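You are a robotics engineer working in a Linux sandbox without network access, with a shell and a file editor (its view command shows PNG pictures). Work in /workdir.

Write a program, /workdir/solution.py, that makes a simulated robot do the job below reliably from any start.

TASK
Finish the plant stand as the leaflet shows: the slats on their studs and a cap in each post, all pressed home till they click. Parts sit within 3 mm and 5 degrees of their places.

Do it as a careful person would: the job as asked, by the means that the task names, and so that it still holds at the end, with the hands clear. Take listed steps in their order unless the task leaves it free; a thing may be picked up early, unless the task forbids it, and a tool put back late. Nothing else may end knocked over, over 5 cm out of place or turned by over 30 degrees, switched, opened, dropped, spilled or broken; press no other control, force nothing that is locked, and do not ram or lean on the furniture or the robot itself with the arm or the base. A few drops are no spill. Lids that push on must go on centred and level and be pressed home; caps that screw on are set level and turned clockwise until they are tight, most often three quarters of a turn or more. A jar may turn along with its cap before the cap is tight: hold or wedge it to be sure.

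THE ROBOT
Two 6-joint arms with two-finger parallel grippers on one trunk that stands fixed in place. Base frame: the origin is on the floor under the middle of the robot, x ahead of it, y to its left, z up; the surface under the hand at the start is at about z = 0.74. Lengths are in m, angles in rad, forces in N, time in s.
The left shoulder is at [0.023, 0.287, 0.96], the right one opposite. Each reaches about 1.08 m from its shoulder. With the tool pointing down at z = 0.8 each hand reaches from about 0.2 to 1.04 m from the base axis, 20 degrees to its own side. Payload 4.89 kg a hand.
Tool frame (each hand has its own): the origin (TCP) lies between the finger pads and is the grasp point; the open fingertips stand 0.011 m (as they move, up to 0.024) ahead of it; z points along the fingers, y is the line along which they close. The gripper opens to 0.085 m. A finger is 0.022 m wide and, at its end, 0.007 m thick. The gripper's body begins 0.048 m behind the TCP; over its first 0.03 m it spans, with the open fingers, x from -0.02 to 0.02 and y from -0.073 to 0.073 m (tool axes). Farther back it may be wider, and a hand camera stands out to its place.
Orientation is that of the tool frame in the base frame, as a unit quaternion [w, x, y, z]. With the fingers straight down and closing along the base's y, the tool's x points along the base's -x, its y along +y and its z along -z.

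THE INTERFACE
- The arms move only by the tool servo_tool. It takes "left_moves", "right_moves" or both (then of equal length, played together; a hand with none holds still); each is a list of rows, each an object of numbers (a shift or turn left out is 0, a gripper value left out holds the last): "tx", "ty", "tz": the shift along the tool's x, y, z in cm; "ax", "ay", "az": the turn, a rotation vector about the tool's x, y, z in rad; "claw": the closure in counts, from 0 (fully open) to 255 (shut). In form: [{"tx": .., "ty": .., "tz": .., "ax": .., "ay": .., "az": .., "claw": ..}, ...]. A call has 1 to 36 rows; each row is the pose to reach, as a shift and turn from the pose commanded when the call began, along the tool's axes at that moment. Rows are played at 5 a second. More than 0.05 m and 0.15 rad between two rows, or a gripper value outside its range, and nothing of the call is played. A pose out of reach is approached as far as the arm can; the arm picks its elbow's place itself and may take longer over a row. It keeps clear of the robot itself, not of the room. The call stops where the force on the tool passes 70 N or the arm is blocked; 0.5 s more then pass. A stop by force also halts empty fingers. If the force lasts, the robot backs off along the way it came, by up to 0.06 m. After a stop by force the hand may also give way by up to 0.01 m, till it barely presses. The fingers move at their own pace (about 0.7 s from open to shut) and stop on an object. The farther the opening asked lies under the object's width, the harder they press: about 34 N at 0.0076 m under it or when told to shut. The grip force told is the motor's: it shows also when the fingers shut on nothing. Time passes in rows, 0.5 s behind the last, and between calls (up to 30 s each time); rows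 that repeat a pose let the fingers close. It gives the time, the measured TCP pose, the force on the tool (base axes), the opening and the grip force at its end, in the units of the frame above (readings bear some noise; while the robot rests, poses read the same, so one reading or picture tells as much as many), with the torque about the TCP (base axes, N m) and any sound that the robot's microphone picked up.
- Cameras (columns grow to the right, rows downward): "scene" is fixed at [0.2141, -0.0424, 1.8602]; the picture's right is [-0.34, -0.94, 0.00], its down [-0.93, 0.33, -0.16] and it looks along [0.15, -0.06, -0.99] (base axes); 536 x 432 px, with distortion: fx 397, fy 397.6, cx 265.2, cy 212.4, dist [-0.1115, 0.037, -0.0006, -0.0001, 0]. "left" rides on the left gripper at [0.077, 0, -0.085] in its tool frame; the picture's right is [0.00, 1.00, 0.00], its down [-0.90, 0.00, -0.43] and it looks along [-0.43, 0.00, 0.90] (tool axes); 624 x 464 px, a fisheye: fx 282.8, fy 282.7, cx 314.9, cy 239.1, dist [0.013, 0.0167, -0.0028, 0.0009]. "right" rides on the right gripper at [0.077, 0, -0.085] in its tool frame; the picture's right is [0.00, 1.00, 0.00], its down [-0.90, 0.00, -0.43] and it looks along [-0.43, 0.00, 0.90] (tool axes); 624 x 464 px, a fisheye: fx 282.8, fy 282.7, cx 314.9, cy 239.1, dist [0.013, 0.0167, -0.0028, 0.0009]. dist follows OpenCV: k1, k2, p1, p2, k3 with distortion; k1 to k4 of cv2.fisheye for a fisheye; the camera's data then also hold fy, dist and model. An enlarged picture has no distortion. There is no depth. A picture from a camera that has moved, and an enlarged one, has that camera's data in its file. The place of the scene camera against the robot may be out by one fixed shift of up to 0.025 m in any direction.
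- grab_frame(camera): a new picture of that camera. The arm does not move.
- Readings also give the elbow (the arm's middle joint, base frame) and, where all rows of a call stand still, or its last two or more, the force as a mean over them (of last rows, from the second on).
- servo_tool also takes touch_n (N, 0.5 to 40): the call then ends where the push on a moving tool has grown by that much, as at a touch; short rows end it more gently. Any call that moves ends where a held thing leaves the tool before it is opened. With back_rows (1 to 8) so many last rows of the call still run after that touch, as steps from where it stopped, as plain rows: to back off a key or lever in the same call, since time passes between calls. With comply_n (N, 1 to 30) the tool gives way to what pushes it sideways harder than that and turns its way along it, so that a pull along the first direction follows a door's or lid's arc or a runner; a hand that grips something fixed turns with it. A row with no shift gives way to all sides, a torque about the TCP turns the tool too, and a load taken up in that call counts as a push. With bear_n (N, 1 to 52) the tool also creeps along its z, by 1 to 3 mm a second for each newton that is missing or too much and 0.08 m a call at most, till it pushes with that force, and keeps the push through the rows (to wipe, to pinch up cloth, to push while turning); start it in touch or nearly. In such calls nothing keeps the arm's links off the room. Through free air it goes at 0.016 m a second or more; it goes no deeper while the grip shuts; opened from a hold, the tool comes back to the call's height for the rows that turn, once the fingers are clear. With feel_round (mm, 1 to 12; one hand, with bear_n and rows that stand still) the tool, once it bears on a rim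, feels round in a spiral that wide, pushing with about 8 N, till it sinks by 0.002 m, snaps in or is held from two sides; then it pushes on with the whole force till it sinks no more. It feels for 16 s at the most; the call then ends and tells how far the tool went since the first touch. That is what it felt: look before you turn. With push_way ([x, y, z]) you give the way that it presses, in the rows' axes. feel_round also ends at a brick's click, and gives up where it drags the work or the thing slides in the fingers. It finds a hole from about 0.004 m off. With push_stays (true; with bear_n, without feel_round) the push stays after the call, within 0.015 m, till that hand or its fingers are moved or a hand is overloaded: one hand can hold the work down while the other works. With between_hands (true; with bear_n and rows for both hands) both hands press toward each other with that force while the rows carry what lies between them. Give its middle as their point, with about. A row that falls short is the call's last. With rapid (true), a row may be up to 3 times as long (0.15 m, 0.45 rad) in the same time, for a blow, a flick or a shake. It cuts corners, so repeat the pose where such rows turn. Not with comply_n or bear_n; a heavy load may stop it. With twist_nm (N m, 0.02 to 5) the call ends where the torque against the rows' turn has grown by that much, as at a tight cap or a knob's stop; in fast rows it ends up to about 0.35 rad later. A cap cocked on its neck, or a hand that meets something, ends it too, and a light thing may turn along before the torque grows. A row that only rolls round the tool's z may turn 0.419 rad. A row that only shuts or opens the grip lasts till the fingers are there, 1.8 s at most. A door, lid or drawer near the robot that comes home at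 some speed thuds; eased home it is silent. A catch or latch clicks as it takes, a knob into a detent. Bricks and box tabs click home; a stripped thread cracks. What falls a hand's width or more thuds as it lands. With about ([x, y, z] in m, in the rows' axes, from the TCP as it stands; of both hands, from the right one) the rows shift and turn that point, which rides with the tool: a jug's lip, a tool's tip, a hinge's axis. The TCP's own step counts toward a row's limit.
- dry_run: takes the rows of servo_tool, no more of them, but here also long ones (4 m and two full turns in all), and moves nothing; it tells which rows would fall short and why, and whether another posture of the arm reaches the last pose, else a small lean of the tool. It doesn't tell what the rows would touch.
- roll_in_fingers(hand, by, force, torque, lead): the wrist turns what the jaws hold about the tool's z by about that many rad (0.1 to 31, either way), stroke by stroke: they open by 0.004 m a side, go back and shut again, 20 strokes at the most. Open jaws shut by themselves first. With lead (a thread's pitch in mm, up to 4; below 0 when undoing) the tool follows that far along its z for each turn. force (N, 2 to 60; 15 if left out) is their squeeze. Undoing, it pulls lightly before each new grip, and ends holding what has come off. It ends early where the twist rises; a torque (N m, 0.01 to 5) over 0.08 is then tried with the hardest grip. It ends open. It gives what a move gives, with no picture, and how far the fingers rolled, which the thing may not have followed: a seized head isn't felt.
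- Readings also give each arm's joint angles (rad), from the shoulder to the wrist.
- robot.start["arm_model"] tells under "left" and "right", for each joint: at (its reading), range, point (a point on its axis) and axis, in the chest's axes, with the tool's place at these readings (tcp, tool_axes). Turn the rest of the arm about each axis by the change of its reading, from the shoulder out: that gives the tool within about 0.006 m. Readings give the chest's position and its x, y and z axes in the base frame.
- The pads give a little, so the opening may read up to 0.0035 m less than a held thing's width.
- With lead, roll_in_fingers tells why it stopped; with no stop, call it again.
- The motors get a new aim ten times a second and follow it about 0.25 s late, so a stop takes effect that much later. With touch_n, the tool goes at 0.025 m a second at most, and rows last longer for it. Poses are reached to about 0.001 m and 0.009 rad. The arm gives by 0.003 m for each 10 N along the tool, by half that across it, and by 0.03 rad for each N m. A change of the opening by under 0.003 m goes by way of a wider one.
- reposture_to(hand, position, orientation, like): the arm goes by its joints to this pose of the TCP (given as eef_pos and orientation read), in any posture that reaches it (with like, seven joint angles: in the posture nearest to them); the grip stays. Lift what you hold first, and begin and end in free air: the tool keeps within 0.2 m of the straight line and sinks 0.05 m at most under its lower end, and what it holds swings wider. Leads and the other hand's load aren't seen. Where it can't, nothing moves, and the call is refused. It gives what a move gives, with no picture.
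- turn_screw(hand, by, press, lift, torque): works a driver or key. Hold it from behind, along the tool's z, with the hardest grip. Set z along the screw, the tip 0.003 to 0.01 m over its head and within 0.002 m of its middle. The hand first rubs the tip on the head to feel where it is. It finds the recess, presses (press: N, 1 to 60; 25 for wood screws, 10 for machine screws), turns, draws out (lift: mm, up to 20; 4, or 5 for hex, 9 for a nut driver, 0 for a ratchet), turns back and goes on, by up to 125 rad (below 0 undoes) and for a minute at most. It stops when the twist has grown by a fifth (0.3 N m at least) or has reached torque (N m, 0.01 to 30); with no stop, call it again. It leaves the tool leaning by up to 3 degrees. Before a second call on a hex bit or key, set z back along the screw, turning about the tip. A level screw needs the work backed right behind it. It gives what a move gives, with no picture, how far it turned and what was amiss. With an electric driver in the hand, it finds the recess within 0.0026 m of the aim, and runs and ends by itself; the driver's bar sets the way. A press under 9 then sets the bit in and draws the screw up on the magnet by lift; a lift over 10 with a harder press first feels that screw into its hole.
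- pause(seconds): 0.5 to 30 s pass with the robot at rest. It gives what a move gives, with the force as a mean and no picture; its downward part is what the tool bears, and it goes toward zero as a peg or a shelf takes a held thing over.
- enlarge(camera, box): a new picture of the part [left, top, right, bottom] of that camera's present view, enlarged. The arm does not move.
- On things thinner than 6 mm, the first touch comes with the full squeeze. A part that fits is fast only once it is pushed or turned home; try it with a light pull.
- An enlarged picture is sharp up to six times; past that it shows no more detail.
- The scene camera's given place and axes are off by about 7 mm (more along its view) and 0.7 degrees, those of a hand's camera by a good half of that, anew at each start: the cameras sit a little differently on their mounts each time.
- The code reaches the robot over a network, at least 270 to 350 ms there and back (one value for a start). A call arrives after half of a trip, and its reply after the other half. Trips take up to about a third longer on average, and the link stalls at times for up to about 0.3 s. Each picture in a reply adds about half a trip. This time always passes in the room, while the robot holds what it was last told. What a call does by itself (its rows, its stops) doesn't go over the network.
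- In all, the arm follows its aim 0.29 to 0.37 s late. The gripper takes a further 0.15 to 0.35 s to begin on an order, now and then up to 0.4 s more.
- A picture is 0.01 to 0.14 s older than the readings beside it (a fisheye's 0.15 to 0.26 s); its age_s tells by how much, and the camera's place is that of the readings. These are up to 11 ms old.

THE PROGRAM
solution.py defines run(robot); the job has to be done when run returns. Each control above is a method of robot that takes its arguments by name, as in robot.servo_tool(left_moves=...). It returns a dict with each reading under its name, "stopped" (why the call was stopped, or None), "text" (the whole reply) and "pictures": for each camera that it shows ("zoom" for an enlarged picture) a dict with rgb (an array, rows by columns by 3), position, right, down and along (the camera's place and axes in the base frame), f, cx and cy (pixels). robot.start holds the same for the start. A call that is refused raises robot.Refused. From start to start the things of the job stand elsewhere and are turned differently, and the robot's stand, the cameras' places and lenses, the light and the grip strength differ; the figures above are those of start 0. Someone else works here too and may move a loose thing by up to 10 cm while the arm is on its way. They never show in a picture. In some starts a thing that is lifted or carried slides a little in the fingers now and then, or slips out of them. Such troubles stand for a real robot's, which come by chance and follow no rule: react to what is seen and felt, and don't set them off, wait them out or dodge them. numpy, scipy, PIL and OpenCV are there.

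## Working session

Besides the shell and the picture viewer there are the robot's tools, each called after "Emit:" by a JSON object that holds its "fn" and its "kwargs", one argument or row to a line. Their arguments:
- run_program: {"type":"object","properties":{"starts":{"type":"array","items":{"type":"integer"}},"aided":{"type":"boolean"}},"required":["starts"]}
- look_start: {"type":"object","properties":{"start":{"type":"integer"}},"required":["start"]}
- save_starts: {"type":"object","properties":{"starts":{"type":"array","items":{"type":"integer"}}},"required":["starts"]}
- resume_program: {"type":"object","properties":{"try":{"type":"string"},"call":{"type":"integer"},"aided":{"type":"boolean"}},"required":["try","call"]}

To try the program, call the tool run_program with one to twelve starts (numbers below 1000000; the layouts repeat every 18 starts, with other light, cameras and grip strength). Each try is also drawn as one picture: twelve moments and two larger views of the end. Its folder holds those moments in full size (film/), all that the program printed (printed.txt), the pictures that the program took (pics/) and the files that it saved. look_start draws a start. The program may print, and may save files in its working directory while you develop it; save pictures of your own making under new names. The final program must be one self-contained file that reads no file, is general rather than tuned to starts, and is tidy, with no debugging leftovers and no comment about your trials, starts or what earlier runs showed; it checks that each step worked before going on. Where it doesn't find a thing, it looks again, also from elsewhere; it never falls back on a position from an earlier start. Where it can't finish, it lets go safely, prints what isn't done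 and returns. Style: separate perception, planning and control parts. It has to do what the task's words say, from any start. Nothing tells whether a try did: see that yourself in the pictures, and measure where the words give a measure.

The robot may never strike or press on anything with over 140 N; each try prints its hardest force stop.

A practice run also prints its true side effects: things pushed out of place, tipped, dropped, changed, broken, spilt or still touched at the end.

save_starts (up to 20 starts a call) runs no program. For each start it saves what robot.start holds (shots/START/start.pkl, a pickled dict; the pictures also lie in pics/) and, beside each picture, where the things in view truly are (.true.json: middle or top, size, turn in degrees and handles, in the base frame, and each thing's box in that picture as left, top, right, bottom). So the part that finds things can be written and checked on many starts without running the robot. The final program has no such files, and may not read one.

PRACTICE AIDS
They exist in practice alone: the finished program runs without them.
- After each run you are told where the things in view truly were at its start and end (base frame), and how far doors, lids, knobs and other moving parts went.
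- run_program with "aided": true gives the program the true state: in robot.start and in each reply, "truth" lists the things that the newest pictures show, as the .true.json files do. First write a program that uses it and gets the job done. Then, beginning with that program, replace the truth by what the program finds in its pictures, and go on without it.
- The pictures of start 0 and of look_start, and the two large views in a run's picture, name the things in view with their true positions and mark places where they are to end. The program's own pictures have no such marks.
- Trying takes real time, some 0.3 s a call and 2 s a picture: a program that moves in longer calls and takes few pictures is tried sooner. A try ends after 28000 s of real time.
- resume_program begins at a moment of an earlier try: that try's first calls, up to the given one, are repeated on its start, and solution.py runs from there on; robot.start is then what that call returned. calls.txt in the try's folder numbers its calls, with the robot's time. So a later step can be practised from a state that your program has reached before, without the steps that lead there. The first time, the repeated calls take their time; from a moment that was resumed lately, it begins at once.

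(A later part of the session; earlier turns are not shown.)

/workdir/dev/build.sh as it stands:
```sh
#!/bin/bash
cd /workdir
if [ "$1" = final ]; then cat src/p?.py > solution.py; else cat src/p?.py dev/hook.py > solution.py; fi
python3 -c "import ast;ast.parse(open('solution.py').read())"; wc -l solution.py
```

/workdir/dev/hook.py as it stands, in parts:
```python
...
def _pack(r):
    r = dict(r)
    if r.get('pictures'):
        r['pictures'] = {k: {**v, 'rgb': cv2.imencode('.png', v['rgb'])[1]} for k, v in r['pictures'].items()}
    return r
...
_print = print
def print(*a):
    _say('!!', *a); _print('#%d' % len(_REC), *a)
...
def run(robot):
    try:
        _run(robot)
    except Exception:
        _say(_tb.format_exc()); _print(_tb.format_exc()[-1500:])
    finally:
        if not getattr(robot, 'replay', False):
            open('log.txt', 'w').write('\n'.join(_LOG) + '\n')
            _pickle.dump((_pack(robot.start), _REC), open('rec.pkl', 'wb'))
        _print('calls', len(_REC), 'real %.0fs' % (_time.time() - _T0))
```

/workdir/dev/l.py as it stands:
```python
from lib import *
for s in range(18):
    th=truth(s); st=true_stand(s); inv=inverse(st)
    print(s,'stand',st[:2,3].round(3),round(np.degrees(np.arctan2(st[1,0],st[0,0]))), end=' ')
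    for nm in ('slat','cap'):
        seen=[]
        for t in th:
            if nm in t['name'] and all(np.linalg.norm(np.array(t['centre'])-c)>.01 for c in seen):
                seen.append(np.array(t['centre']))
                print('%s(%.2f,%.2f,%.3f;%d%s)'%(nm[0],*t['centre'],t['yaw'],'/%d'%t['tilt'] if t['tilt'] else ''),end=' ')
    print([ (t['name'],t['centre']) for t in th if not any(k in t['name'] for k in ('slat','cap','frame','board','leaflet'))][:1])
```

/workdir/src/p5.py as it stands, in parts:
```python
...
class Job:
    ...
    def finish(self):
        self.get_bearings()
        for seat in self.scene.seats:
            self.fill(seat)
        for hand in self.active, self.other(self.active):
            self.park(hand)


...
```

```bash
cd /workdir; cat src/p4.py src/p5.py
```

```text
# =====================================================================================================
# Control
# =====================================================================================================

LONGEST_ROW, WIDEST_ROW = 0.047, 0.14
TOUCH = 5.0


class Setback(Exception):
    """A step has not worked."""


class Link:
    """The calls to the robot, with its latest readings and all that it has heard."""

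    def __init__(self, robot):
        self.robot, self.readings, self.sounds = robot, dict(robot.start), []

    def call(self, name, **arguments):
        try:
            reply = getattr(self.robot, name)(**arguments)
        except self.robot.Refused as refusal:
            raise Setback(f"the robot refused a call ({refusal})") from refusal
        self.readings.update(reply)
        self.sounds += [line for line in reply["text"].splitlines() if line.startswith("heard")]
        return reply

    def heard(self, word, since):
        return any(word in sound for sound in self.sounds[since:])


@dataclass
class Load:
    part: Part
    grip: np.ndarray     # the tool's pose in the part's axes
    width: float

    def boxes(self):
        return self.part.kind.shape.at(inverse(self.grip))


class Hand:
    """One arm with its gripper and camera."""

    def __init__(self, link, side):
        self.link, self.side = link, side
        start = link.robot.start
        self.arm = Arm(start["arm_model"][side], make_pose(np.array(start["chest axes"]).T, start["chest position"]))
        self.cast, self.mount_error, self.bias = colour_cast(start["pictures"][side]), np.zeros(6), np.zeros(3)
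        self.load = None
        self.first_view = self._view(start["pictures"][side])

    @property
    def pose(self):
        """The tool's pose, brought into line with the place that its camera reports."""
        w, *vector = self.link.readings[f"{self.side}_orientation"]
        return make_pose(Rotation.from_quat([*vector, w]).as_matrix(),
                         self.link.readings[f"{self.side}_eef_pos"] + self.bias)

    @property
    def opening(self):
        return self.link.readings[f"{self.side}_width"]

    def holds(self):
        return self.load is not None and -0.005 < self.opening - self.load.width < 0.003

    def gear(self, opening=None):
        """The boxes that ride on the tool, also while the fingers go to a new opening."""
        shape = hand_shape(self.opening, self.opening if opening is None else opening)
        return shape + self.load.boxes() if self.load else shape

    # ----- Moves

    def _play(self, poses, opening=None, **options):
        """Play one row for each pose; gives the reason if the call was stopped."""
        now, rows = self.pose, []
        for pose in poses:
            values = difference(now, pose) * (100, 100, 100, 1, 1, 1)
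            rows.append(dict(zip(("tx", "ty", "tz", "ax", "ay", "az"), values.tolist())))
            if opening is not None:
                rows[-1]["claw"] = round(255 * (1 - opening / FULL_OPENING))
        stopped = self.link.call("servo_tool", **{f"{self.side}_moves": rows}, **options)["stopped"]
        if self.load and not self.holds():
            raise Setback(f"the {self.load.part.kind.name} has left the fingers")
        return stopped

    def follow(self, path, opening=None):
        """Go through the poses, one a row, in calls that each start from the measured pose."""
        while path:
            stretch, path = path[:18], path[18:]
            rows = [row for before, after in itertools.pairwise([self.pose, *stretch, stretch[-1]])
                    for row in straight(before, after, LONGEST_ROW, WIDEST_ROW)]
            stopped = self._play(rows, opening)
            if stopped:
                raise Setback(f"the {self.side} arm was {stopped}")
            if distance(self.pose, stretch[-1]) > 0.03 or turn_between(self.pose, stretch[-1]) > 0.1:
                raise Setback(f"the {self.side} arm fell short of its way")

    def move(self, goal, step=0.015, opening=None):
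        self.follow(straight(self.pose, goal, step, 0.08), opening)

    def settle(self, goal, tolerance):
        """Correct the tool's pose until it reads the goal."""
        for _ in range(4):
            if distance(self.pose, goal) < tolerance and turn_between(self.pose, goal) < 10 * tolerance:
                return
            self.move(goal)
        if distance(self.pose, goal) > 0.003:
            raise Setback(f"the {self.side} arm does not get to its pose")

    def feel(self, goal, force=TOUCH, step=0.003):
        """Go slowly toward the goal until the tool pushes with this force; gives the way that is left."""
        way = goal[:3, 3] - self.pose[:3, 3]
        step = max(step, np.linalg.norm(way) / 34)
        self._play(straight(self.pose, goal, step, 0.02) + [goal], touch_n=force)
        return float((goal[:3, 3] - self.pose[:3, 3]) @ unit(way))

    def set_opening(self, opening):
        for _ in range(2):
            self._play([self.pose] * 2, opening)
            if opening == 0 or abs(self.opening - opening) < 0.002:
                return

    def let_go(self, spare):
        width, self.load = self.opening, None
        self.set_opening(min(FULL_OPENING, width + spare))

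    # ----- Pictures

    def _view(self, picture):
        return View(picture, self.mount_error, self.cast, blind_spots(self.opening).at(self.pose))

    def picture(self, around=None):
        """A new view: the whole picture, or an enlargement that takes in these points."""
        if around is None:
            picture = self.link.call("grab_frame", camera=self.side)["pictures"][self.side]
        else:
            lens, size = self.first_view, np.array(self.first_view.rgb.shape[1::-1])
            pixels = lens.project(transform(lens.pose @ inverse(self.pose @ CAMERA_MOUNT), around))
            pixels = np.clip(pixels[pixels[:, 0] > -999], 0, size)
            half = np.clip(np.ptp(pixels, axis=0).max() / 2 + 8, 45, 200)
            middle = np.clip((pixels.min(0) + pixels.max(0)) / 2, half, size - half)
            box = [int(value) for value in (*middle - half, *middle + half)]
            picture = self.link.call("enlarge", camera=self.side, box=box)["pictures"]["zoom"]
        self.bias = self.bias + 0.5 * (View(picture).reported @ inverse(CAMERA_MOUNT) - self.pose)[:3, 3]
        return self._view(picture)


# =====================================================================================================
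# The job
# =====================================================================================================

ATTEMPTS = 10
PUSH_IN = 16.0
PRESSES = (20.0, 30.0, 40.0)
SEARCH_STEPS = [(0, 0), (0, 0), (1.5, 0), (-1.5, 0), (0, 1.5), (0, -1.5), (3, 0), (-3, 0)]


def ring(centre, radius):
    return centre + radius * np.array([X, Y, -X, -Y])


class Job:
    def __init__(self, robot):
        self.link = Link(robot)
        self.hands = {side: Hand(self.link, side) for side in ("left", "right")}
        self.scene, self.active = None, self.hands["left"]

    # ----- Getting about

    def other(self, hand):
        return self.hands["left" if hand.side == "right" else "right"]

    def planner(self, hand, without=None, beside=None):
        """A planner for one hand, with the other one parked or else at the pose `beside`."""
        arm = self.other(hand).arm
        obstacles = self.scene.obstacles(without) + arm.shape(arm.parking if beside is None else beside)
        return Planner(hand.side, hand.arm, self.scene, obstacles)

    def park(self, hand):
        if distance(hand.pose, hand.arm.parking) > 0.02:
            self.go(hand, hand.arm.parking)

    def go(self, hand, goal, opening=None):
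        path = self.planner(hand, beside=self.other(hand).pose).route(hand.pose, goal, hand.gear(opening))
        if path is None:
            raise Setback(f"there is no free way for the {hand.side} hand")
        self.active = hand
        hand.follow(path, opening)

    def travel(self, hand, goal, opening=None):
        self.park(self.other(hand))
        self.go(hand, goal, opening)

    # ----- Looking

    def look(self, target, reach, radius=None, earlier=(), hand=None, vary_roll=False):
        """Take a picture of the target from a new place, with this hand or the one that suits best."""
        options = []
        for one in [hand] if hand else self.hands.values():
            opening = None if one.load else FULL_OPENING
            places = self.planner(one).viewpoints(target, reach, one.gear(opening), one.pose, earlier, vary_roll)
            options += [(cost + 0.25 * (one is not self.active), one, pose, opening) for cost, pose in places]
        for _, one, pose, opening in sorted(options, key=lambda option: option[0])[:12]:
            if self.planner(one).route(one.pose, pose, one.gear(opening)):
                self.travel(one, pose, opening)
                return one.picture(None if radius is None else ring(target, radius))
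        raise Setback("there is no place to look from")

    def look_twice(self, target, reach, radius=None, hand=None):
        first = self.look(target, reach, radius, hand=hand)
        return [first, self.look(target, reach, radius, [first], hand)]

    def find_stand(self):
        """Find the stand in the first pictures, or else in more pictures from high above the bench."""
        views = [View(self.link.robot.start["pictures"]["scene"])] + [hand.first_view for hand in self.hands.values()]
        for x, y in (0.45, 0.3), (0.65, 0.3), (0.45, 0.45), (None, None):
            stand, score = find_stand(views)
            if score > 0.45:
                self.scene = Scene(stand)
                return
            if x:
                for hand, way in zip(self.hands.values(), (1, -1)):
                    hand.move(shift(x, way * y, 1.15) @ FINGERS_DOWN, step=0.04)
                views = [hand.picture() for hand in self.hands.values()]
                views.append(View(self.link.call("grab_frame", camera="scene")["pictures"]["scene"]))
        raise Setback("the stand is not to be seen")

    def find_stand_again(self, hand):
        """Find the stand near where it was, with one hand's camera; gives the views."""
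        scene = self.scene
        views = self.look_twice(transform(scene.stand, 0.1 * Z), 0.36, hand=hand)
        for half, cell, yaws in (0.15, 0.005, np.arange(-45, 46, 3)), (0.015, 0.002, np.arange(-3, 3.1, 0.5)):
            stand, score = search_stand(views, scene.stand, half, cell, np.radians(yaws))
            if score < 0.35:
                raise Setback("the stand is not to be seen")
            scene.stand = stand
        return views

    def calibrate(self, hand):
        """Measure how the hand's camera sits on its mount, by the stand's posts; gives the views."""
        scene = self.scene
        for _ in range(3):
            views = self.find_stand_again(hand)
            near = math.copysign(0.085, transform(inverse(scene.stand), hand.arm.shoulder)[1])
            for y, reach in (near, 0.2), (near, 0.28), (near, 0.2), (-near, 0.24), (0, 0.2):
                views.append(self.look(transform(scene.stand, (0, y, 0.125)), reach, 0.14, views, hand, vary_roll=True))
            for stray in 0.025, 0.006:
                found = [sight_posts(view, scene.stand, scene.open_posts(), stray=stray) for view in views]
                if sum(map(bool, found)) < 6:
                    break
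                scene.stand, hand.mount_error, typical = calibrate(sum(found, []), scene.stand)
                for view in views:
                    view.pose = nudged(view.reported, hand.mount_error)
            else:
                if typical < 0.3:
                    return views
        raise Setback(f"the {hand.side} camera's pictures do not agree")

    def survey(self, targets):
        """Look over the board and the bench around it; `targets` are in the board's axes."""
        views = []
        for x, y in targets:
            views += self.look_twice(transform(self.scene.board, (x, y, 0)), 0.32)
        return views

    def get_bearings(self):
        self.find_stand()
        scene, views = self.scene, []
        for hand in self.hands.values():
            views += self.calibrate(hand)
        scene.board = scene.stand
        views += self.survey([(-0.08, -0.33), (-0.17, 0), (-0.08, 0.33)])
        scene.board = find_board(views, scene.stand)
        update_parts(scene, views, scene.board[:3, 3], 0.3, 0.6)

    def search_again(self, attempt):
        x = (-0.05, -0.18, 0.06)[attempt % 3]
        views = self.survey([(x, y) for y in (0.42, 0.14, -0.14, -0.42)])
        update_parts(self.scene, views, self.scene.board[:3, 3], 0.4, 0.7)

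    def inspect(self, part):
        """Measure a part and what lies around it from close by; tells whether it was about where it was thought."""
        target = part.pose[:3, 3].copy()
        views = self.look_twice(target, *((0.24, 0.15) if part.kind is SLAT else (0.19, 0.11)))
        update_parts(self.scene, views, target, 0.16, 0.16)
        return part in self.scene.parts and np.linalg.norm(part.pose[:3, 3] - target) < 0.02

    # ----- Handling a part

    def pick(self, hand, plan):
        part, grasp, scene = plan.part, plan.grasp, self.scene
        self.travel(hand, backed(part.pose @ grasp.tool, APPROACH), plan.opening)
        view = hand.picture(None if part.kind is SLAT else ring(part.pose[:3, 3], 0.035))
        fit = fit_part(part.kind, part.pose, [view], [0.003, 0.003, 0.0001, 0.001, 0.001, 0.03],
                       scene.assembly() + scene.loose(without=part), spans=(0.002, 0.0012, 0.0012), axes=np.eye(3))
        if fit.agreement < 0.45 or distance(fit.pose, part.pose) > 0.004:
            raise Setback(f"the {part.kind.name} is no longer where it was")
        part.pose = fit.pose
        tool = part.pose @ grasp.tool
        hand.settle(backed(tool, APPROACH), 0.001)
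        if hand.feel(tool, step=0.004) > 0.0025:
            raise Setback(f"the fingers met something on their way to the {part.kind.name}")
        hand.set_opening(0)
        off = difference(tool, hand.pose)
        hand.load = Load(part, grasp.tool @ shift(off[0], 0, off[2]) @ turn(Y, off[4]), grasp.width)
        if not hand.holds():
            hand.load = None
            hand.set_opening(plan.opening)
            raise Setback(f"the fingers did not shut squarely on the {part.kind.name}")
        scene.parts.remove(part)
        hand.move(shift(z=LIFT) @ hand.pose, step=0.008)

    def put_down(self, hand, goal):
        load = hand.load
        self.travel(hand, shift(z=LIFT) @ goal @ load.grip)
        hand.settle(shift(z=LIFT) @ goal @ load.grip, 0.001)
        hand.feel(shift(z=-0.002) @ goal @ load.grip, force=3, step=0.002)
        load.part.pose = hand.pose @ inverse(load.grip)
        self.scene.parts.append(load.part)
        hand.let_go(3 * RELEASE)
        hand.move(backed(hand.pose, LIFT), step=0.008)

    def aim(self, hand, seat, goal):
        """Hold the part over its seat and measure both in one picture; gives the part's pose at home."""
        scene, load = self.scene, hand.load

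        def home():
            return min(seat.kind.alike(scene.stand @ seat.place), key=lambda pose: turn_between(pose, goal))

        for _ in range(3):
            overhead = entry_and_overhead(seat.kind, home(), load.grip, scene.stand)[1]
            self.travel(hand, overhead)
            held = hand.pose @ inverse(load.grip)
            view = hand.picture(None if seat.kind is SLAT else np.vstack([ring(held[:3, 3], 0.018),
                                                                          ring(home()[:3, 3], 0.024)]))
            fit = measure_held(seat.kind, hand.pose @ inverse(load.grip), hand.pose, view)
            if fit.agreement < 0.4:
                raise Setback(f"the {seat.kind.name} cannot be made out in the fingers")
            load.grip = inverse(fit.pose) @ hand.pose
            in_view = load.boxes().at(hand.pose).grown(0.001)
            if relocate_stand(scene, [view], in_view) < (2 if seat.kind is SLAT else 1):
                if not relocate_stand(scene, self.find_stand_again(hand)):
                    raise Setback("the stand's posts are not to be seen")
            elif distance(entry_and_overhead(seat.kind, home(), load.grip, scene.stand)[1], overhead) < 0.012:
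                return home()
        raise Setback(f"the seat of {seat.name} cannot be made out")

    def insert(self, hand, seat, goal):
        """Lower the held part into its seat, push it in and let go."""
        load = hand.load
        for step in SEARCH_STEPS:
            goal = self.aim(hand, seat, goal)
            if self.planner(hand).way_in(seat.kind, shift(z=0.004) @ goal, load.grip, load.width, True, math.inf) is None:
                raise Setback(f"the {seat.kind.name} cannot be set in as it is held")
            aside = hand.pose[:3, :2] @ step / 1000 * (1, 1, 0)
            entry = entry_and_overhead(seat.kind, shift(*aside) @ goal, load.grip, self.scene.stand)[0]
            hand.move(shift(z=0.003) @ entry, step=0.01)
            hand.settle(entry, 0.0004)
            since, tool = len(self.link.sounds), shift(*aside) @ goal @ load.grip
            short = hand.feel(tool, step=0.002)
            if short < 0.006:
                if not self.link.heard("snap", since):
                    hand.feel(shift(z=-short - 0.006) @ hand.pose, force=PUSH_IN, step=0.0015)
                short = hand.pose[2, 3] - tool[2, 3]
            if short < 0.004 or self.link.heard("snap", since):
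                hand.let_go(RELEASE)
                seat.filled = True
                hand.move(shift(z=0.016) @ backed(hand.pose, 0.008), step=0.005)
                seat.clicked = self.link.heard("snap", since) and not self.link.heard("pop", since)
                return
            hand.move(shift(z=seat.kind.engagement + 0.005 - short) @ hand.pose, step=0.004)
        raise Setback(f"{seat.name} does not go in")

    def press(self, seat):
        """Press a part home with the shut fingertips, harder until it has clicked, and check its height by touch."""
        top = transform(self.scene.stand @ seat.place, seat.kind.top * Z)
        for hand in self.active, self.other(self.active):
            pose = self.planner(hand).pressing(top, hand.pose)
            if pose is not None:
                break
        else:
            raise Setback(f"{seat.name} cannot be reached to press it")
        self.travel(hand, shift(z=0.02) @ pose, opening=0)
        hand.set_opening(0)
        hand.settle(shift(z=0.02) @ pose, 0.001)
        since = len(self.link.sounds)
        hand.feel(shift(z=0.002) @ pose, step=0.004)
        for force in PRESSES:
            hand.feel(shift(z=pose[2, 3] - hand.pose[2, 3] - 0.008 - force / 2000) @ hand.pose, force, step=0.002)
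            height = hand.pose[2, 3] - pose[2, 3]
            seat.clicked |= self.link.heard("snap", since)
            if seat.clicked or height < -0.004:
                break
        hand.move(shift(z=0.02) @ pose, step=0.008)
        if abs(height) > 0.003:
            seat.filled = seat.clicked = False
            self.scene.parts.append(Part(seat.kind, shift(z=max(0.0, height)) @ self.scene.stand @ seat.place))
            raise Setback(f"{seat.name} stands {1000 * height:.0f} mm off its height")

    # ----- After a setback

    def recover(self):
        """Get the hand empty and off whatever it is near."""
        hand, scene = self.active, self.scene
        if hand.load and not hand.holds():
            load, hand.load = hand.load, None
            below = hand.pose @ inverse(load.grip)
            below[2, 3] = scene.board[2, 3] + 0.01
            load.part.pose = below
            scene.parts.append(load.part)
        if self.planner(hand).gap(hand.pose, hand.gear()) < 0.012:
            hand.move(shift(z=0.008) @ backed(hand.pose, 0.025), step=0.006)
        if hand.load:
            self.set_aside(hand)

    def set_aside(self, hand):
        load, planner = hand.load, self.planner(hand)
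        tilts = [np.eye(4)] + (CAP.alike(turn(Y, CAP_LYING)) if load.part.kind is CAP else [])
        for tilt in sorted(tilts, key=lambda tilt: lean(tilt @ load.grip))[:2]:
            for goal in itertools.chain(*free_places(self.scene, load.part, tilt, hand.pose)):
                above = planner.way_in(load.part.kind, goal, load.grip, load.width, False)
                if above is not None and planner.route(hand.pose, above, hand.gear()):
                    return self.put_down(hand, goal)
        raise Setback(f"there is no place to lay the {load.part.kind.name} down")

    # ----- The steps of the leaflet

    def advance(self, seat, attempt):
        """Bring one part a move nearer to the seat."""
        scene = self.scene
        if not parts_for(scene, seat):
            self.search_again(attempt)
        for part in parts_for(scene, seat)[:1]:
            if not self.inspect(part):
                return
            plan = plan_transfer([self.planner(hand, without=part) for hand in self.hands.values()], part, seat)
            part.failures += 1
            if plan is None:
                raise Setback(f"there is no way to take that {part.kind.name}")
            hand = self.hands[plan.side]
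            self.pick(hand, plan)
            if plan.seat:
                self.insert(hand, seat, plan.goal)
                self.press(seat)
            else:
                self.put_down(hand, plan.goal)
                part.failures -= 2

    def fill(self, seat):
        for attempt in range(ATTEMPTS):
            try:
                self.advance(seat, attempt)
            except Setback as setback:
                print(f"{seat.name}: {setback}")
                self.recover()
            if seat.filled:
                return

    def finish(self):
        self.get_bearings()
        for seat in self.scene.seats:
            self.fill(seat)
        for hand in self.active, self.other(self.active):
            self.park(hand)


def run(robot):
    job = Job(robot)
    job.finish()
    print([(seat.name, seat.filled, seat.clicked) for seat in job.scene.seats if not seat.clicked])
```

```bash
cd /workdir; cat dev/lib.py; python3 dev/l.py; ls runs/007_start0 runs/005_start0; ls runs/008_start0/pics | wc -l; du -sh runs/*; sed -n 1,30p runs/008_start0/calls.txt
```

```text
import sys,glob,pickle,json,time,os
src=''.join(open(f).read() for f in sorted(glob.glob('/workdir/src/p?.py')))
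open('/workdir/dev/_all.py','w').write(src)
sys.path.insert(0,'/workdir/dev')
from _all import *
np.set_printoptions(precision=4,suppress=True,linewidth=170)
def truth(s):
    th={}
    for k in (s%18,s%18+18):
      for c in ['scene','left','right']:
        for t in json.load(open(f'/workdir/shots/{k}/pics/000_{c}.true.json'))['things']: th[(t['name'],tuple(t['centre']))]=t
    return list(th.values())
def true_stand(s):
    fr=[t for t in truth(s) if t['name']=='stand frame'][0]
    return shift(*fr['centre'][:2],.75)@turn(Z,np.radians(fr['yaw']+90))
def q2R(q): return Rotation.from_quat([*q[1:],q[0]]).as_matrix()
def draw_boxes(im,view,boxes,col=(0,0,255),k=1):
    for c in boxes.corners():
        for i in range(8):
            for b in (1,2,4):
                if not i&b:
                    u=view.project(c[i]+np.linspace(0,1,8)[:,None]*(c[i|b]-c[i]))
                    if (u>-999).all(): cv2.polylines(im,[np.round(((u+.5)*k-.5)*8).astype(np.int32)],False,col,1,cv2.LINE_AA,3)
def true_part(t):
    if 'slat' in t['name']:
        return Part(SLAT,shift(*t['centre'])@turn(Z,np.radians(t['yaw']+90)))
    return Part(CAP,shift(*t['centre'])@turn(Z,np.radians(t['yaw']))@turn(Y,np.radians(t['tilt']))@shift(z=.0065))
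0 stand [ 0.48 -0.01] 0 s(0.49,0.23,0.757;-90) s(0.49,0.30,0.757;-90) s(0.49,0.36,0.757;-90) s(0.49,-0.26,0.757;-90) s(0.49,-0.32,0.757;-90) s(0.49,-0.39,0.757;-90) c(0.30,-0.04,0.761;174) c(0.31,0.21,0.761;25) c(0.53,0.42,0.751;-169) c(0.32,-0.32,0.761;8) c(0.40,-0.43,0.751;116) c(0.34,-0.44,0.751;93) []
1 stand [ 0.83 -0.01] 0 s(0.85,0.21,0.757;94) s(0.84,0.30,0.757;-90) s(0.73,0.36,0.757;-94) s(0.84,-0.26,0.757;-90) s(0.84,-0.32,0.757;-90) s(0.86,-0.45,0.747;-87) c(0.64,-0.01,0.761;131) c(0.80,0.44,0.751;-47) c(0.63,0.43,0.751;163) c(0.68,-0.09,0.761;-24) c(0.61,-0.31,0.751;14) c(0.70,-0.44,0.751;31) []
2 stand [ 0.53 -0.01] 0 s(0.54,0.23,0.757;-90) s(0.59,0.30,0.757;-96) s(0.54,0.36,0.757;-90) s(0.54,-0.26,0.757;-90) s(0.54,-0.32,0.757;-90) s(0.54,-0.39,0.757;-90) c(0.57,0.43,0.751;89) c(0.35,0.32,0.761;-70) c(0.37,0.43,0.752;9/77) c(0.31,-0.12,0.752;92/77) c(0.57,-0.46,0.751;-107) c(0.62,-0.43,0.751;-151) [('red tape gun', [0.514, 0.564, 0.769])]
3 stand [0.63 0.09] 0 s(0.64,0.34,0.757;-90) s(0.64,0.40,0.757;-90) s(0.69,0.52,0.754;-76/10) s(0.64,-0.15,0.757;-90) s(0.64,-0.22,0.757;-90) s(0.64,-0.28,0.757;-90) c(0.41,-0.01,0.752;72/77) c(0.55,0.49,0.761;-76) c(0.47,0.20,0.761;132) c(0.71,-0.35,0.751;175) c(0.50,-0.22,0.761;-90) c(0.42,-0.32,0.752;6/77) []
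4 stand [ 0.48 -0.01] 0 s(0.49,0.23,0.757;-90) s(0.49,0.30,0.757;-90) s(0.49,0.36,0.757;-90) s(0.32,-0.13,0.757;13) s(0.49,-0.32,0.757;-90) s(0.49,-0.39,0.757;-90) c(0.46,0.41,0.751;-1) c(0.33,0.42,0.752;-22/77) c(0.27,0.27,0.751;2) c(0.30,0.02,0.761;-179) c(0.51,-0.45,0.752;112/77) c(0.41,-0.44,0.751;41) [('red tape gun', [0.464, 0.564, 0.769])]
5 stand [ 0.48 -0.01] 0 s(0.49,0.23,0.757;-90) s(0.49,0.30,0.757;-90) s(0.49,0.36,0.757;-90) s(0.49,-0.26,0.757;-90) s(0.48,-0.36,0.757;-75) s(0.47,-0.44,0.747;89) c(0.30,0.11,0.761;-76) c(0.33,0.06,0.761;-178) c(0.35,0.23,0.761;-118) c(0.27,-0.17,0.752;98/77) c(0.29,-0.47,0.751;74/180) c(0.26,-0.26,0.752;-163/77) []
6 stand [ 0.721 -0.099] -45 s(0.90,0.07,0.757;-135) s(0.95,0.11,0.757;-135) s(0.97,0.28,0.747;45) s(0.56,-0.28,0.757;-135) s(0.51,-0.33,0.757;-135) s(0.37,-0.35,0.754;54/13) c(0.81,0.31,0.752;-84/77) c(0.98,0.20,0.761;31) c(0.68,0.08,0.761;-109) c(0.44,-0.13,0.761;31) c(0.43,-0.20,0.761;-162) c(0.59,-0.03,0.761;-50) []
7 stand [0.43 0.04] 0 s(0.48,0.34,0.757;-91) s(0.35,0.48,0.747;-98) s(0.44,0.41,0.757;-90) s(0.44,-0.20,0.757;-90) s(0.44,-0.27,0.757;-90) s(0.44,-0.34,0.757;-90) c(0.21,0.14,0.752;93/77) c(0.22,0.41,0.752;-69/77) c(0.33,0.25,0.761;30) c(0.26,0.05,0.761;166) c(0.47,-0.40,0.751;90) c(0.53,-0.39,0.752;29/77) [('red tape gun', [0.414, 0.614, 0.769])]
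8 stand [ 0.53 -0.01] 0 s(0.54,0.23,0.757;-90) s(0.54,0.30,0.757;-90) s(0.58,0.42,0.747;-94) s(0.58,-0.25,0.757;83) s(0.54,-0.32,0.757;-90) s(0.57,-0.39,0.757;-98) c(0.32,0.19,0.752;8/77) c(0.42,0.44,0.751;-83) c(0.35,0.37,0.761;-177) c(0.34,-0.02,0.761;83) c(0.35,-0.32,0.761;23) c(0.46,-0.46,0.751;-176) [('red tape gun', [0.514, 0.564, 0.769])]
9 stand [ 0.53 -0.11] 0 s(0.54,0.14,0.757;-90) s(0.54,0.20,0.757;-90) s(0.58,0.30,0.757;-74) s(0.54,-0.35,0.757;-90) s(0.52,-0.42,0.757;-94) s(0.54,-0.48,0.757;-90) c(0.32,0.13,0.752;88/77) c(0.35,0.20,0.761;-171) c(0.43,0.33,0.751;106) c(0.50,-0.56,0.751;-24) c(0.37,-0.27,0.761;-174) c(0.42,-0.56,0.751;-169) []
10 stand [ 0.53 -0.01] 0 s(0.54,0.23,0.757;-90) s(0.54,0.30,0.757;-90) s(0.54,0.36,0.757;-90) s(0.52,-0.30,0.757;88) s(0.38,-0.12,0.757;-174) s(0.54,-0.39,0.757;-90) c(0.52,0.43,0.751;-88) c(0.35,0.26,0.761;119) c(0.39,0.41,0.751;23) c(0.46,-0.24,0.761;-151) c(0.60,-0.44,0.751;2) c(0.36,-0.41,0.761;-80) [('red tape gun', [0.514, 0.564, 0.769])]
11 stand [ 0.721 -0.099] -45 s(0.90,0.07,0.757;-135) s(0.95,0.11,0.757;-135) s(0.99,0.16,0.757;-135) s(0.56,-0.28,0.757;-135) s(0.51,-0.33,0.757;-135) s(0.48,-0.45,0.754;-135/27) c(0.94,0.31,0.751;106) c(1.03,0.20,0.751;-162) c(0.70,0.11,0.761;-88) c(0.28,-0.23,0.752;-37/77) c(0.52,-0.08,0.761;-173) c(0.38,-0.13,0.752;54/77) []
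12 stand [0.48 0.04] 0 s(0.49,0.28,0.757;-90) s(0.48,0.48,0.747;85) s(0.49,0.41,0.757;-90) s(0.49,-0.20,0.757;-90) s(0.49,-0.27,0.757;-90) s(0.44,-0.38,0.754;-82/14) c(0.27,0.04,0.751;-91) c(0.32,0.18,0.761;-31) c(0.34,0.48,0.751;-176) c(0.32,-0.13,0.761;10) c(0.31,-0.05,0.761;-141) c(0.28,-0.36,0.751;-91) []
13 stand [ 0.53 -0.01] 0 s(0.54,0.23,0.757;-90) s(0.54,0.30,0.757;-90) s(0.54,0.36,0.757;-90) s(0.54,-0.26,0.757;-90) s(0.54,-0.32,0.757;-90) s(0.49,-0.43,0.756;72/10) c(0.38,0.27,0.761;176) c(0.35,0.08,0.761;173) c(0.39,0.17,0.761;-166) c(0.31,-0.11,0.752;-16/77) c(0.34,-0.28,0.761;-137) c(0.34,-0.41,0.761;57) [('red tape gun', [0.514, 0.564, 0.769])]
14 stand [0.53 0.09] 0 s(0.62,0.35,0.757;-91) s(0.54,0.40,0.757;-90) s(0.54,0.47,0.757;-90) s(0.54,-0.15,0.757;-90) s(0.54,-0.22,0.757;-90) s(0.54,-0.28,0.757;-90) c(0.38,0.14,0.761;27) c(0.39,0.36,0.761;-78) c(0.51,0.52,0.751;-19) c(0.39,-0.06,0.761;-106) c(0.36,-0.00,0.761;85) c(0.40,-0.25,0.761;-17) [('red tape gun', [0.514, 0.664, 0.769])]
15 stand [0.88 0.04] 0 s(0.82,0.47,0.747;-88) s(0.89,0.35,0.757;-90) s(0.89,0.41,0.757;-90) s(0.88,-0.20,0.757;101) s(0.89,-0.27,0.757;-90) s(0.89,-0.34,0.757;-90) c(0.70,0.36,0.761;25) c(0.71,0.11,0.761;-4) c(0.97,0.28,0.761;-110) c(0.69,-0.39,0.751;129) c(0.71,-0.25,0.761;-56) c(0.71,-0.14,0.761;120) []
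16 stand [ 0.43 -0.01] 0 s(0.44,0.23,0.757;-90) s(0.44,0.30,0.757;-90) s(0.41,0.40,0.757;-90) s(0.44,-0.26,0.757;-90) s(0.44,-0.32,0.757;-90) s(0.44,-0.39,0.757;-90) c(0.26,0.15,0.761;-98) c(0.21,0.04,0.752;103/77) c(0.25,0.36,0.761;172) c(0.22,0.07,0.752;-169/77) c(0.40,-0.44,0.751;40) c(0.25,-0.26,0.761;-29) [('red tape gun', [0.414, 0.564, 0.769])]
17 stand [0.48 0.04] 0 s(0.49,0.28,0.757;-90) s(0.49,0.35,0.757;-90) s(0.49,0.41,0.757;-90) s(0.49,-0.20,0.757;-90) s(0.52,-0.28,0.757;86) s(0.49,-0.34,0.757;-90) c(0.32,-0.03,0.761;100) c(0.26,0.17,0.752;-99/77) c(0.27,0.44,0.752;75/77) c(0.29,-0.27,0.761;30) c(0.54,-0.41,0.751;-13) c(0.44,-0.40,0.751;-121) []
runs/005_start0:
calls.txt
cap.pkl
cap.png
f0.pkl
f0.png
f0_0.pkl
f0_0.png
f0_1.pkl
f0_1.png
f0_2.pkl
f0_2.png
f0_3.pkl
f0_3.png
f1.pkl
f1.png
f2.pkl
f2.png
f3.pkl
f3.png
f3_0.pkl
f3_0.png
f3_1.pkl
f3_1.png
f3_2.pkl
f3_2.png
f3_3.pkl
f3_3.png
f4.pkl
f4.png
f5.pkl
f5.png
film
film.png
hole.pkl
hole.png
pics
post.pkl
post.png
printed.txt
solution.py
stud.pkl
stud.png

runs/007_start0:
calls.txt
e.pkl
e.png
film
film.png
g0.pkl
g0.png
g1.pkl
g1.png
g2.pkl
g2.png
g3.pkl
g3.png
h.pkl
h.png
pics
printed.txt
solution.py
under.pkl
under.png
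156
1.1M	runs/003_start5
19M	runs/004_start16
41M	runs/005_start0
20M	runs/006_start0
19M	runs/007_start0
35M	runs/008_start0
1 2.6 s servo_tool
2 5.0 s servo_tool
3 5.3 s grab_frame
4 9.7 s servo_tool
5 10.0 s grab_frame
6 15.3 s servo_tool
7 19.3 s servo_tool
8 19.6 s enlarge
9 23.6 s servo_tool
10 23.9 s enlarge
11 28.9 s servo_tool
12 31.4 s servo_tool
13 31.7 s enlarge
14 36.7 s servo_tool
15 40.5 s servo_tool
16 40.8 s enlarge
17 45.0 s servo_tool
18 45.3 s enlarge
19 50.8 s servo_tool
20 53.5 s servo_tool
21 57.9 s servo_tool
22 58.1 s grab_frame
23 63.1 s servo_tool
24 64.6 s servo_tool
25 64.9 s grab_frame
26 70.3 s servo_tool
27 74.8 s servo_tool
28 75.1 s enlarge
29 78.8 s servo_tool
30 79.1 s enlarge
```

```bash
cd /workdir; ls runs/008_start0/pics | head -30; grep -c -E "grab_frame|enlarge" runs/008_start0/calls.txt; ls runs/008_start0/pics/*.png | wc -l; cat runs/008_start0/pics/001_*.json | head -40; ls -la runs/005_start0 | head -20; df -h /workdir | tail -1
```

```text
000_left.json
000_left.png
000_right.json
000_right.png
000_scene.json
000_scene.png
004_left.json
004_left.png
006_left.json
006_left.png
010_zoom.json
010_zoom.png
013_zoom.json
013_zoom.png
017_zoom.json
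017_zoom.png
021_zoom.json
021_zoom.png
024_zoom.json
024_zoom.png
030_right.json
030_right.png
034_right.json
034_right.png
038_zoom.json
038_zoom.png
041_zoom.json
041_zoom.png
047_zoom.json
047_zoom.png
75
78
total 29952
drwxr-xr-x 4 agent agent    4096 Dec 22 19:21 .
drwxr-xr-x 8 agent agent    4096 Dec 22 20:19 ..
-rw-r--r-- 1 agent agent     602 Jan  1  1970 calls.txt
-rw-r--r-- 1 agent agent 1170835 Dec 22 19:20 cap.pkl
-rw-r--r-- 1 agent agent  350819 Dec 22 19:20 cap.png
-rw-r--r-- 1 agent agent 1170962 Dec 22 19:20 f0.pkl
-rw-r--r-- 1 agent agent  515886 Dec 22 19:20 f0.png
-rw-r--r-- 1 agent agent 1170961 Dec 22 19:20 f0_0.pkl
-rw-r--r-- 1 agent agent  418508 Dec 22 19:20 f0_0.png
-rw-r--r-- 1 agent agent 1170962 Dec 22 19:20 f0_1.pkl
-rw-r--r-- 1 agent agent  450593 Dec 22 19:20 f0_1.png
-rw-r--r-- 1 agent agent 1170962 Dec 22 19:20 f0_2.pkl
-rw-r--r-- 1 agent agent  411088 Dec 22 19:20 f0_2.png
-rw-r--r-- 1 agent agent 1170963 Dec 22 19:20 f0_3.pkl
-rw-r--r-- 1 agent agent  455013 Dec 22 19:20 f0_3.png
-rw-r--r-- 1 agent agent 1170962 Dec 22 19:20 f1.pkl
-rw-r--r-- 1 agent agent  548666 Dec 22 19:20 f1.png
-rw-r--r-- 1 agent agent 1170962 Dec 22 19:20 f2.pkl
-rw-r--r-- 1 agent agent  526303 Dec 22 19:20 f2.png
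/dev/vda        252G  1.6G   80G   2% /cat: 'runs/008_start0/pics/001_*.json': No such file or directory
```

```bash
cd /workdir; cat dev/tile.py; ls runs/008_start0/pics/*.png | xargs -n1 basename | tr '\n' ' '; echo; sed -n 158,182p runs/008_start0/calls.txt | tr '\n' ';'
```

```text
import sys
from PIL import Image
out=sys.argv[1]; n=int(sys.argv[2]); ims=[Image.open(f) for f in sys.argv[3:]]
w=max(i.width for i in ims); h=max(i.height for i in ims)
W=Image.new('RGB',(w*n,h*((len(ims)+n-1)//n)))
for k,i in enumerate(ims): W.paste(i,((k%n)*w,(k//n)*h))
W.save(out)
000_left.png 000_right.png 000_scene.png 004_left.png 006_left.png 010_zoom.png 013_zoom.png 017_zoom.png 021_zoom.png 024_zoom.png 030_right.png 034_right.png 038_zoom.png 041_zoom.png 047_zoom.png 049_zoom.png 054_zoom.png 056_right.png 060_right.png 063_right.png 070_left.png 072_left.png 075_left.png 078_zoom.png 081_zoom.png 084_left.png 091_left.png 110_zoom.png 112_zoom.png 116_left.png 122_left.png 140_zoom.png 142_zoom.png 145_left.png 151_left.png 170_zoom.png 174_zoom.png 177_right.png 183_right.png 200_zoom.png 202_zoom.png 206_right.png 208_zoom.png 210_zoom.png 212_right.png 222_zoom.png 226_zoom.png 229_right.png 234_right.png 252_zoom.png 255_zoom.png 257_right.png 263_right.png 281_zoom.png 284_zoom.png 286_zoom.png 292_zoom.png 309_zoom.png 313_zoom.png 315_zoom.png 322_zoom.png 340_zoom.png 342_zoom.png 347_zoom.png 354_zoom.png 364_zoom.png 377_zoom.png 379_zoom.png 385_zoom.png 391_zoom.png 409_zoom.png 412_zoom.png 415_zoom.png 421_zoom.png 438_zoom.png 440_zoom.png 443_zoom.png 449_zoom.png 
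158 376.5 s servo_tool;159 377.8 s servo_tool;160 379.9 s servo_tool;161 382.4 s servo_tool;162 384.1 s servo_tool;163 387.9 s servo_tool;164 388.3 s enlarge;165 393.1 s servo_tool;166 393.4 s enlarge;167 402.0 s servo_tool;168 403.8 s servo_tool;169 404.3 s grab_frame;170 406.5 s servo_tool;171 406.8 s enlarge;172 411.4 s servo_tool;173 411.8 s enlarge;174 420.5 s servo_tool;175 420.8 s grab_frame;176 424.7 s servo_tool;177 426.5 s servo_tool;178 428.4 s servo_tool;179 431.5 s servo_tool;180 435.8 s servo_tool;181 437.9 s servo_tool;182 439.9 s servo_tool;
```

```bash
cd /workdir/runs/008_start0/pics; python3 ../../../dev/tile.py /tmp/a.png 3 200_zoom.png 202_zoom.png 206_right.png 208_zoom.png 210_zoom.png 212_right.png
```

```text
(no output)
```

View /tmp/a.png

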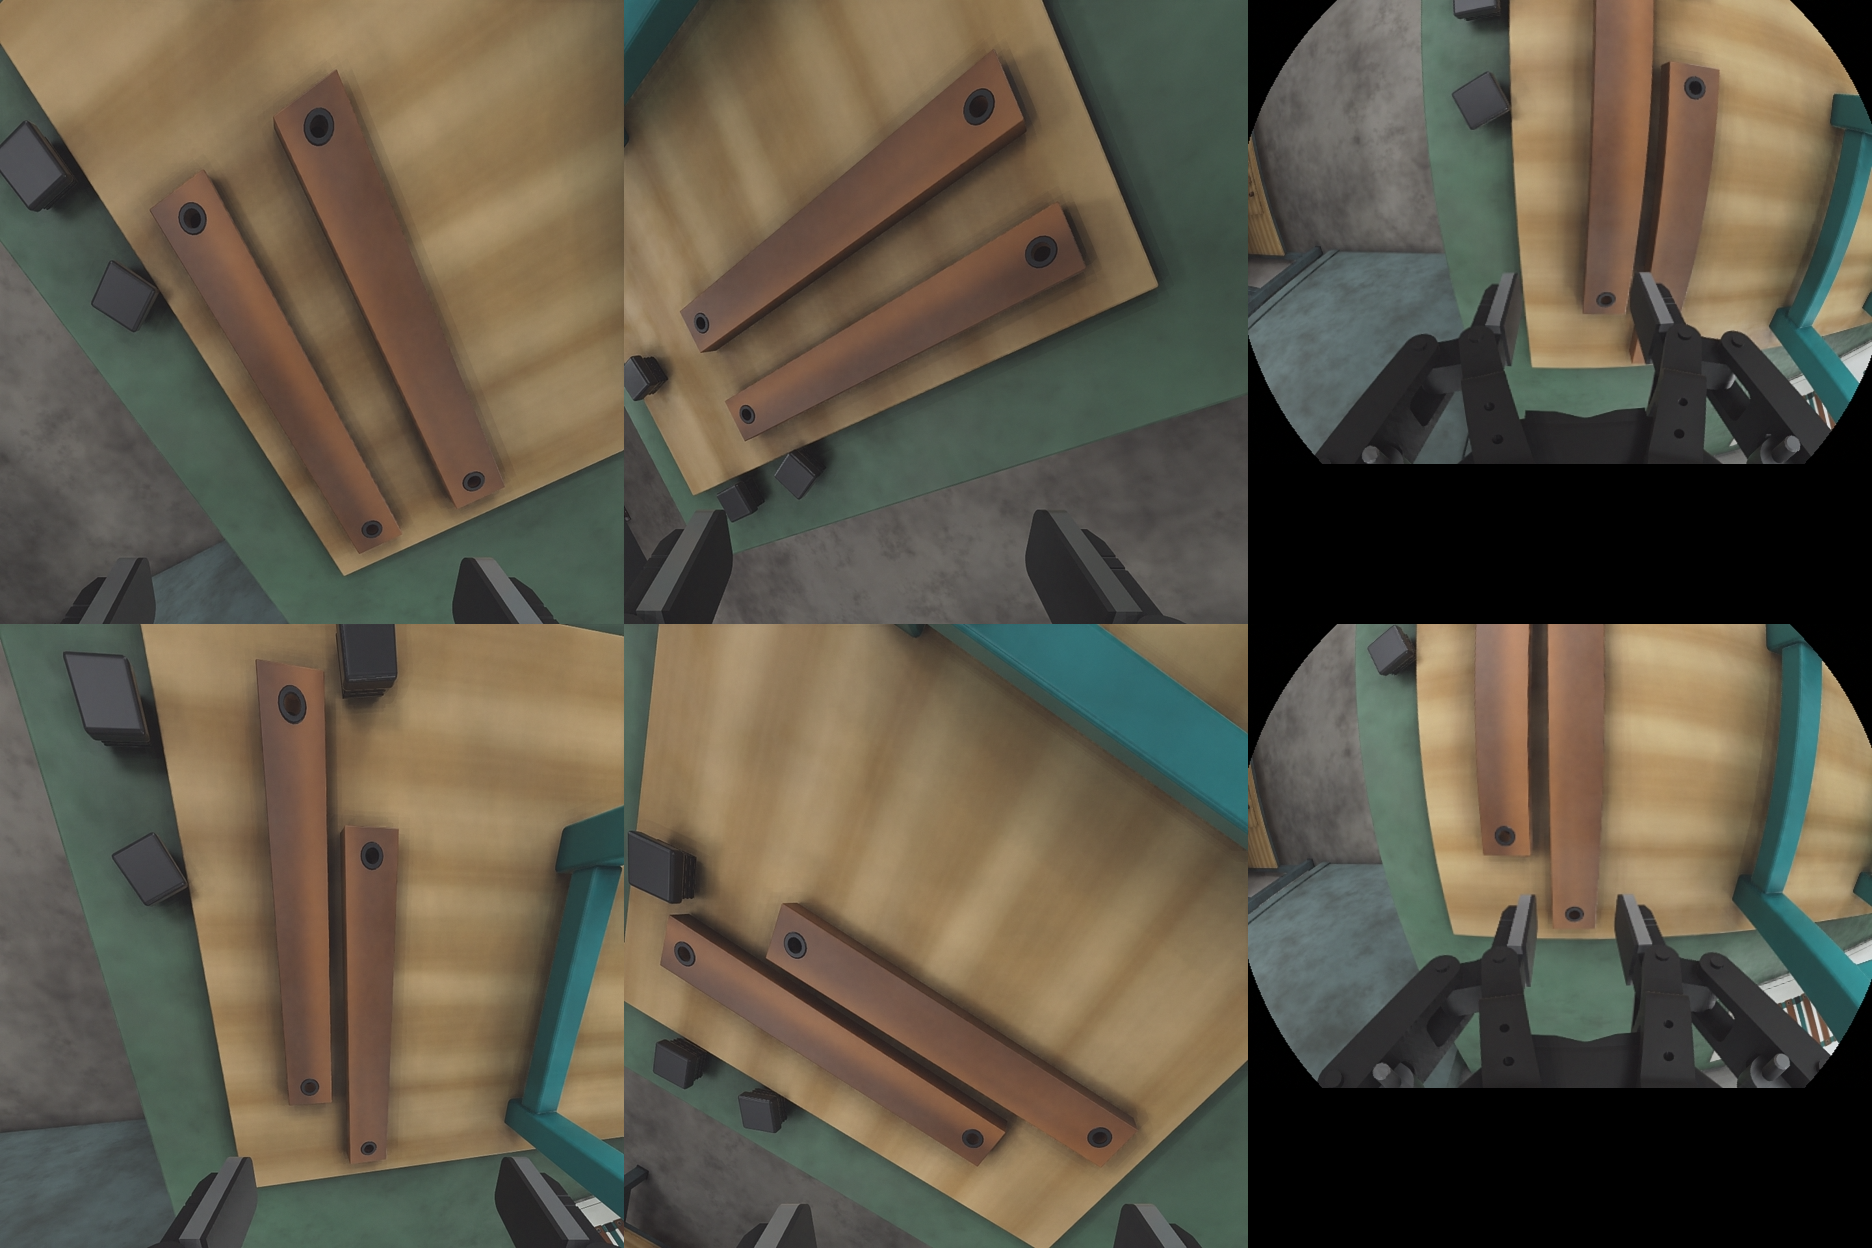

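```bash
cd /workdir; python3 - <<'E'
s=open('dev/hook.py').read()
s=s.replace("""{k: {**v, 'rgb': cv2.imencode('.png', v['rgb'])[1]} for k, v in r['pictures'].items()}""","""{k: {**v, 'rgb': None} for k, v in r['pictures'].items()}""")
s=s.replace("""            open('log.txt', 'w').write('\\n'.join(_LOG) + '\\n')
            _pickle.dump((_pack(robot.start), _REC), open('rec.pkl', 'wb'))
""","""            with open('log.txt', 'w') as f: f.write('\\n'.join(_LOG) + '\\n')
            with open('rec.pkl', 'wb') as f: _pickle.dump((_pack(robot.start), _REC, _LOG), f)
""")
s=s.replace("_print('calls', len(_REC), 'real %.0fs' % (_time.time() - _T0))","_print('calls', len(_REC))")
open('dev/hook.py','w').write(s)
s=open('src/p5.py').read()
s=s.replace("""    job = Job(robot)
    job.finish()
    print(""","""    job = Job(robot)
    try:
        job.finish()
    except Setback as setback:
        print(setback)
    print(""")
open('src/p5.py','w').write(s)
E
dev/build.sh
```

```text
1751 solution.py
```

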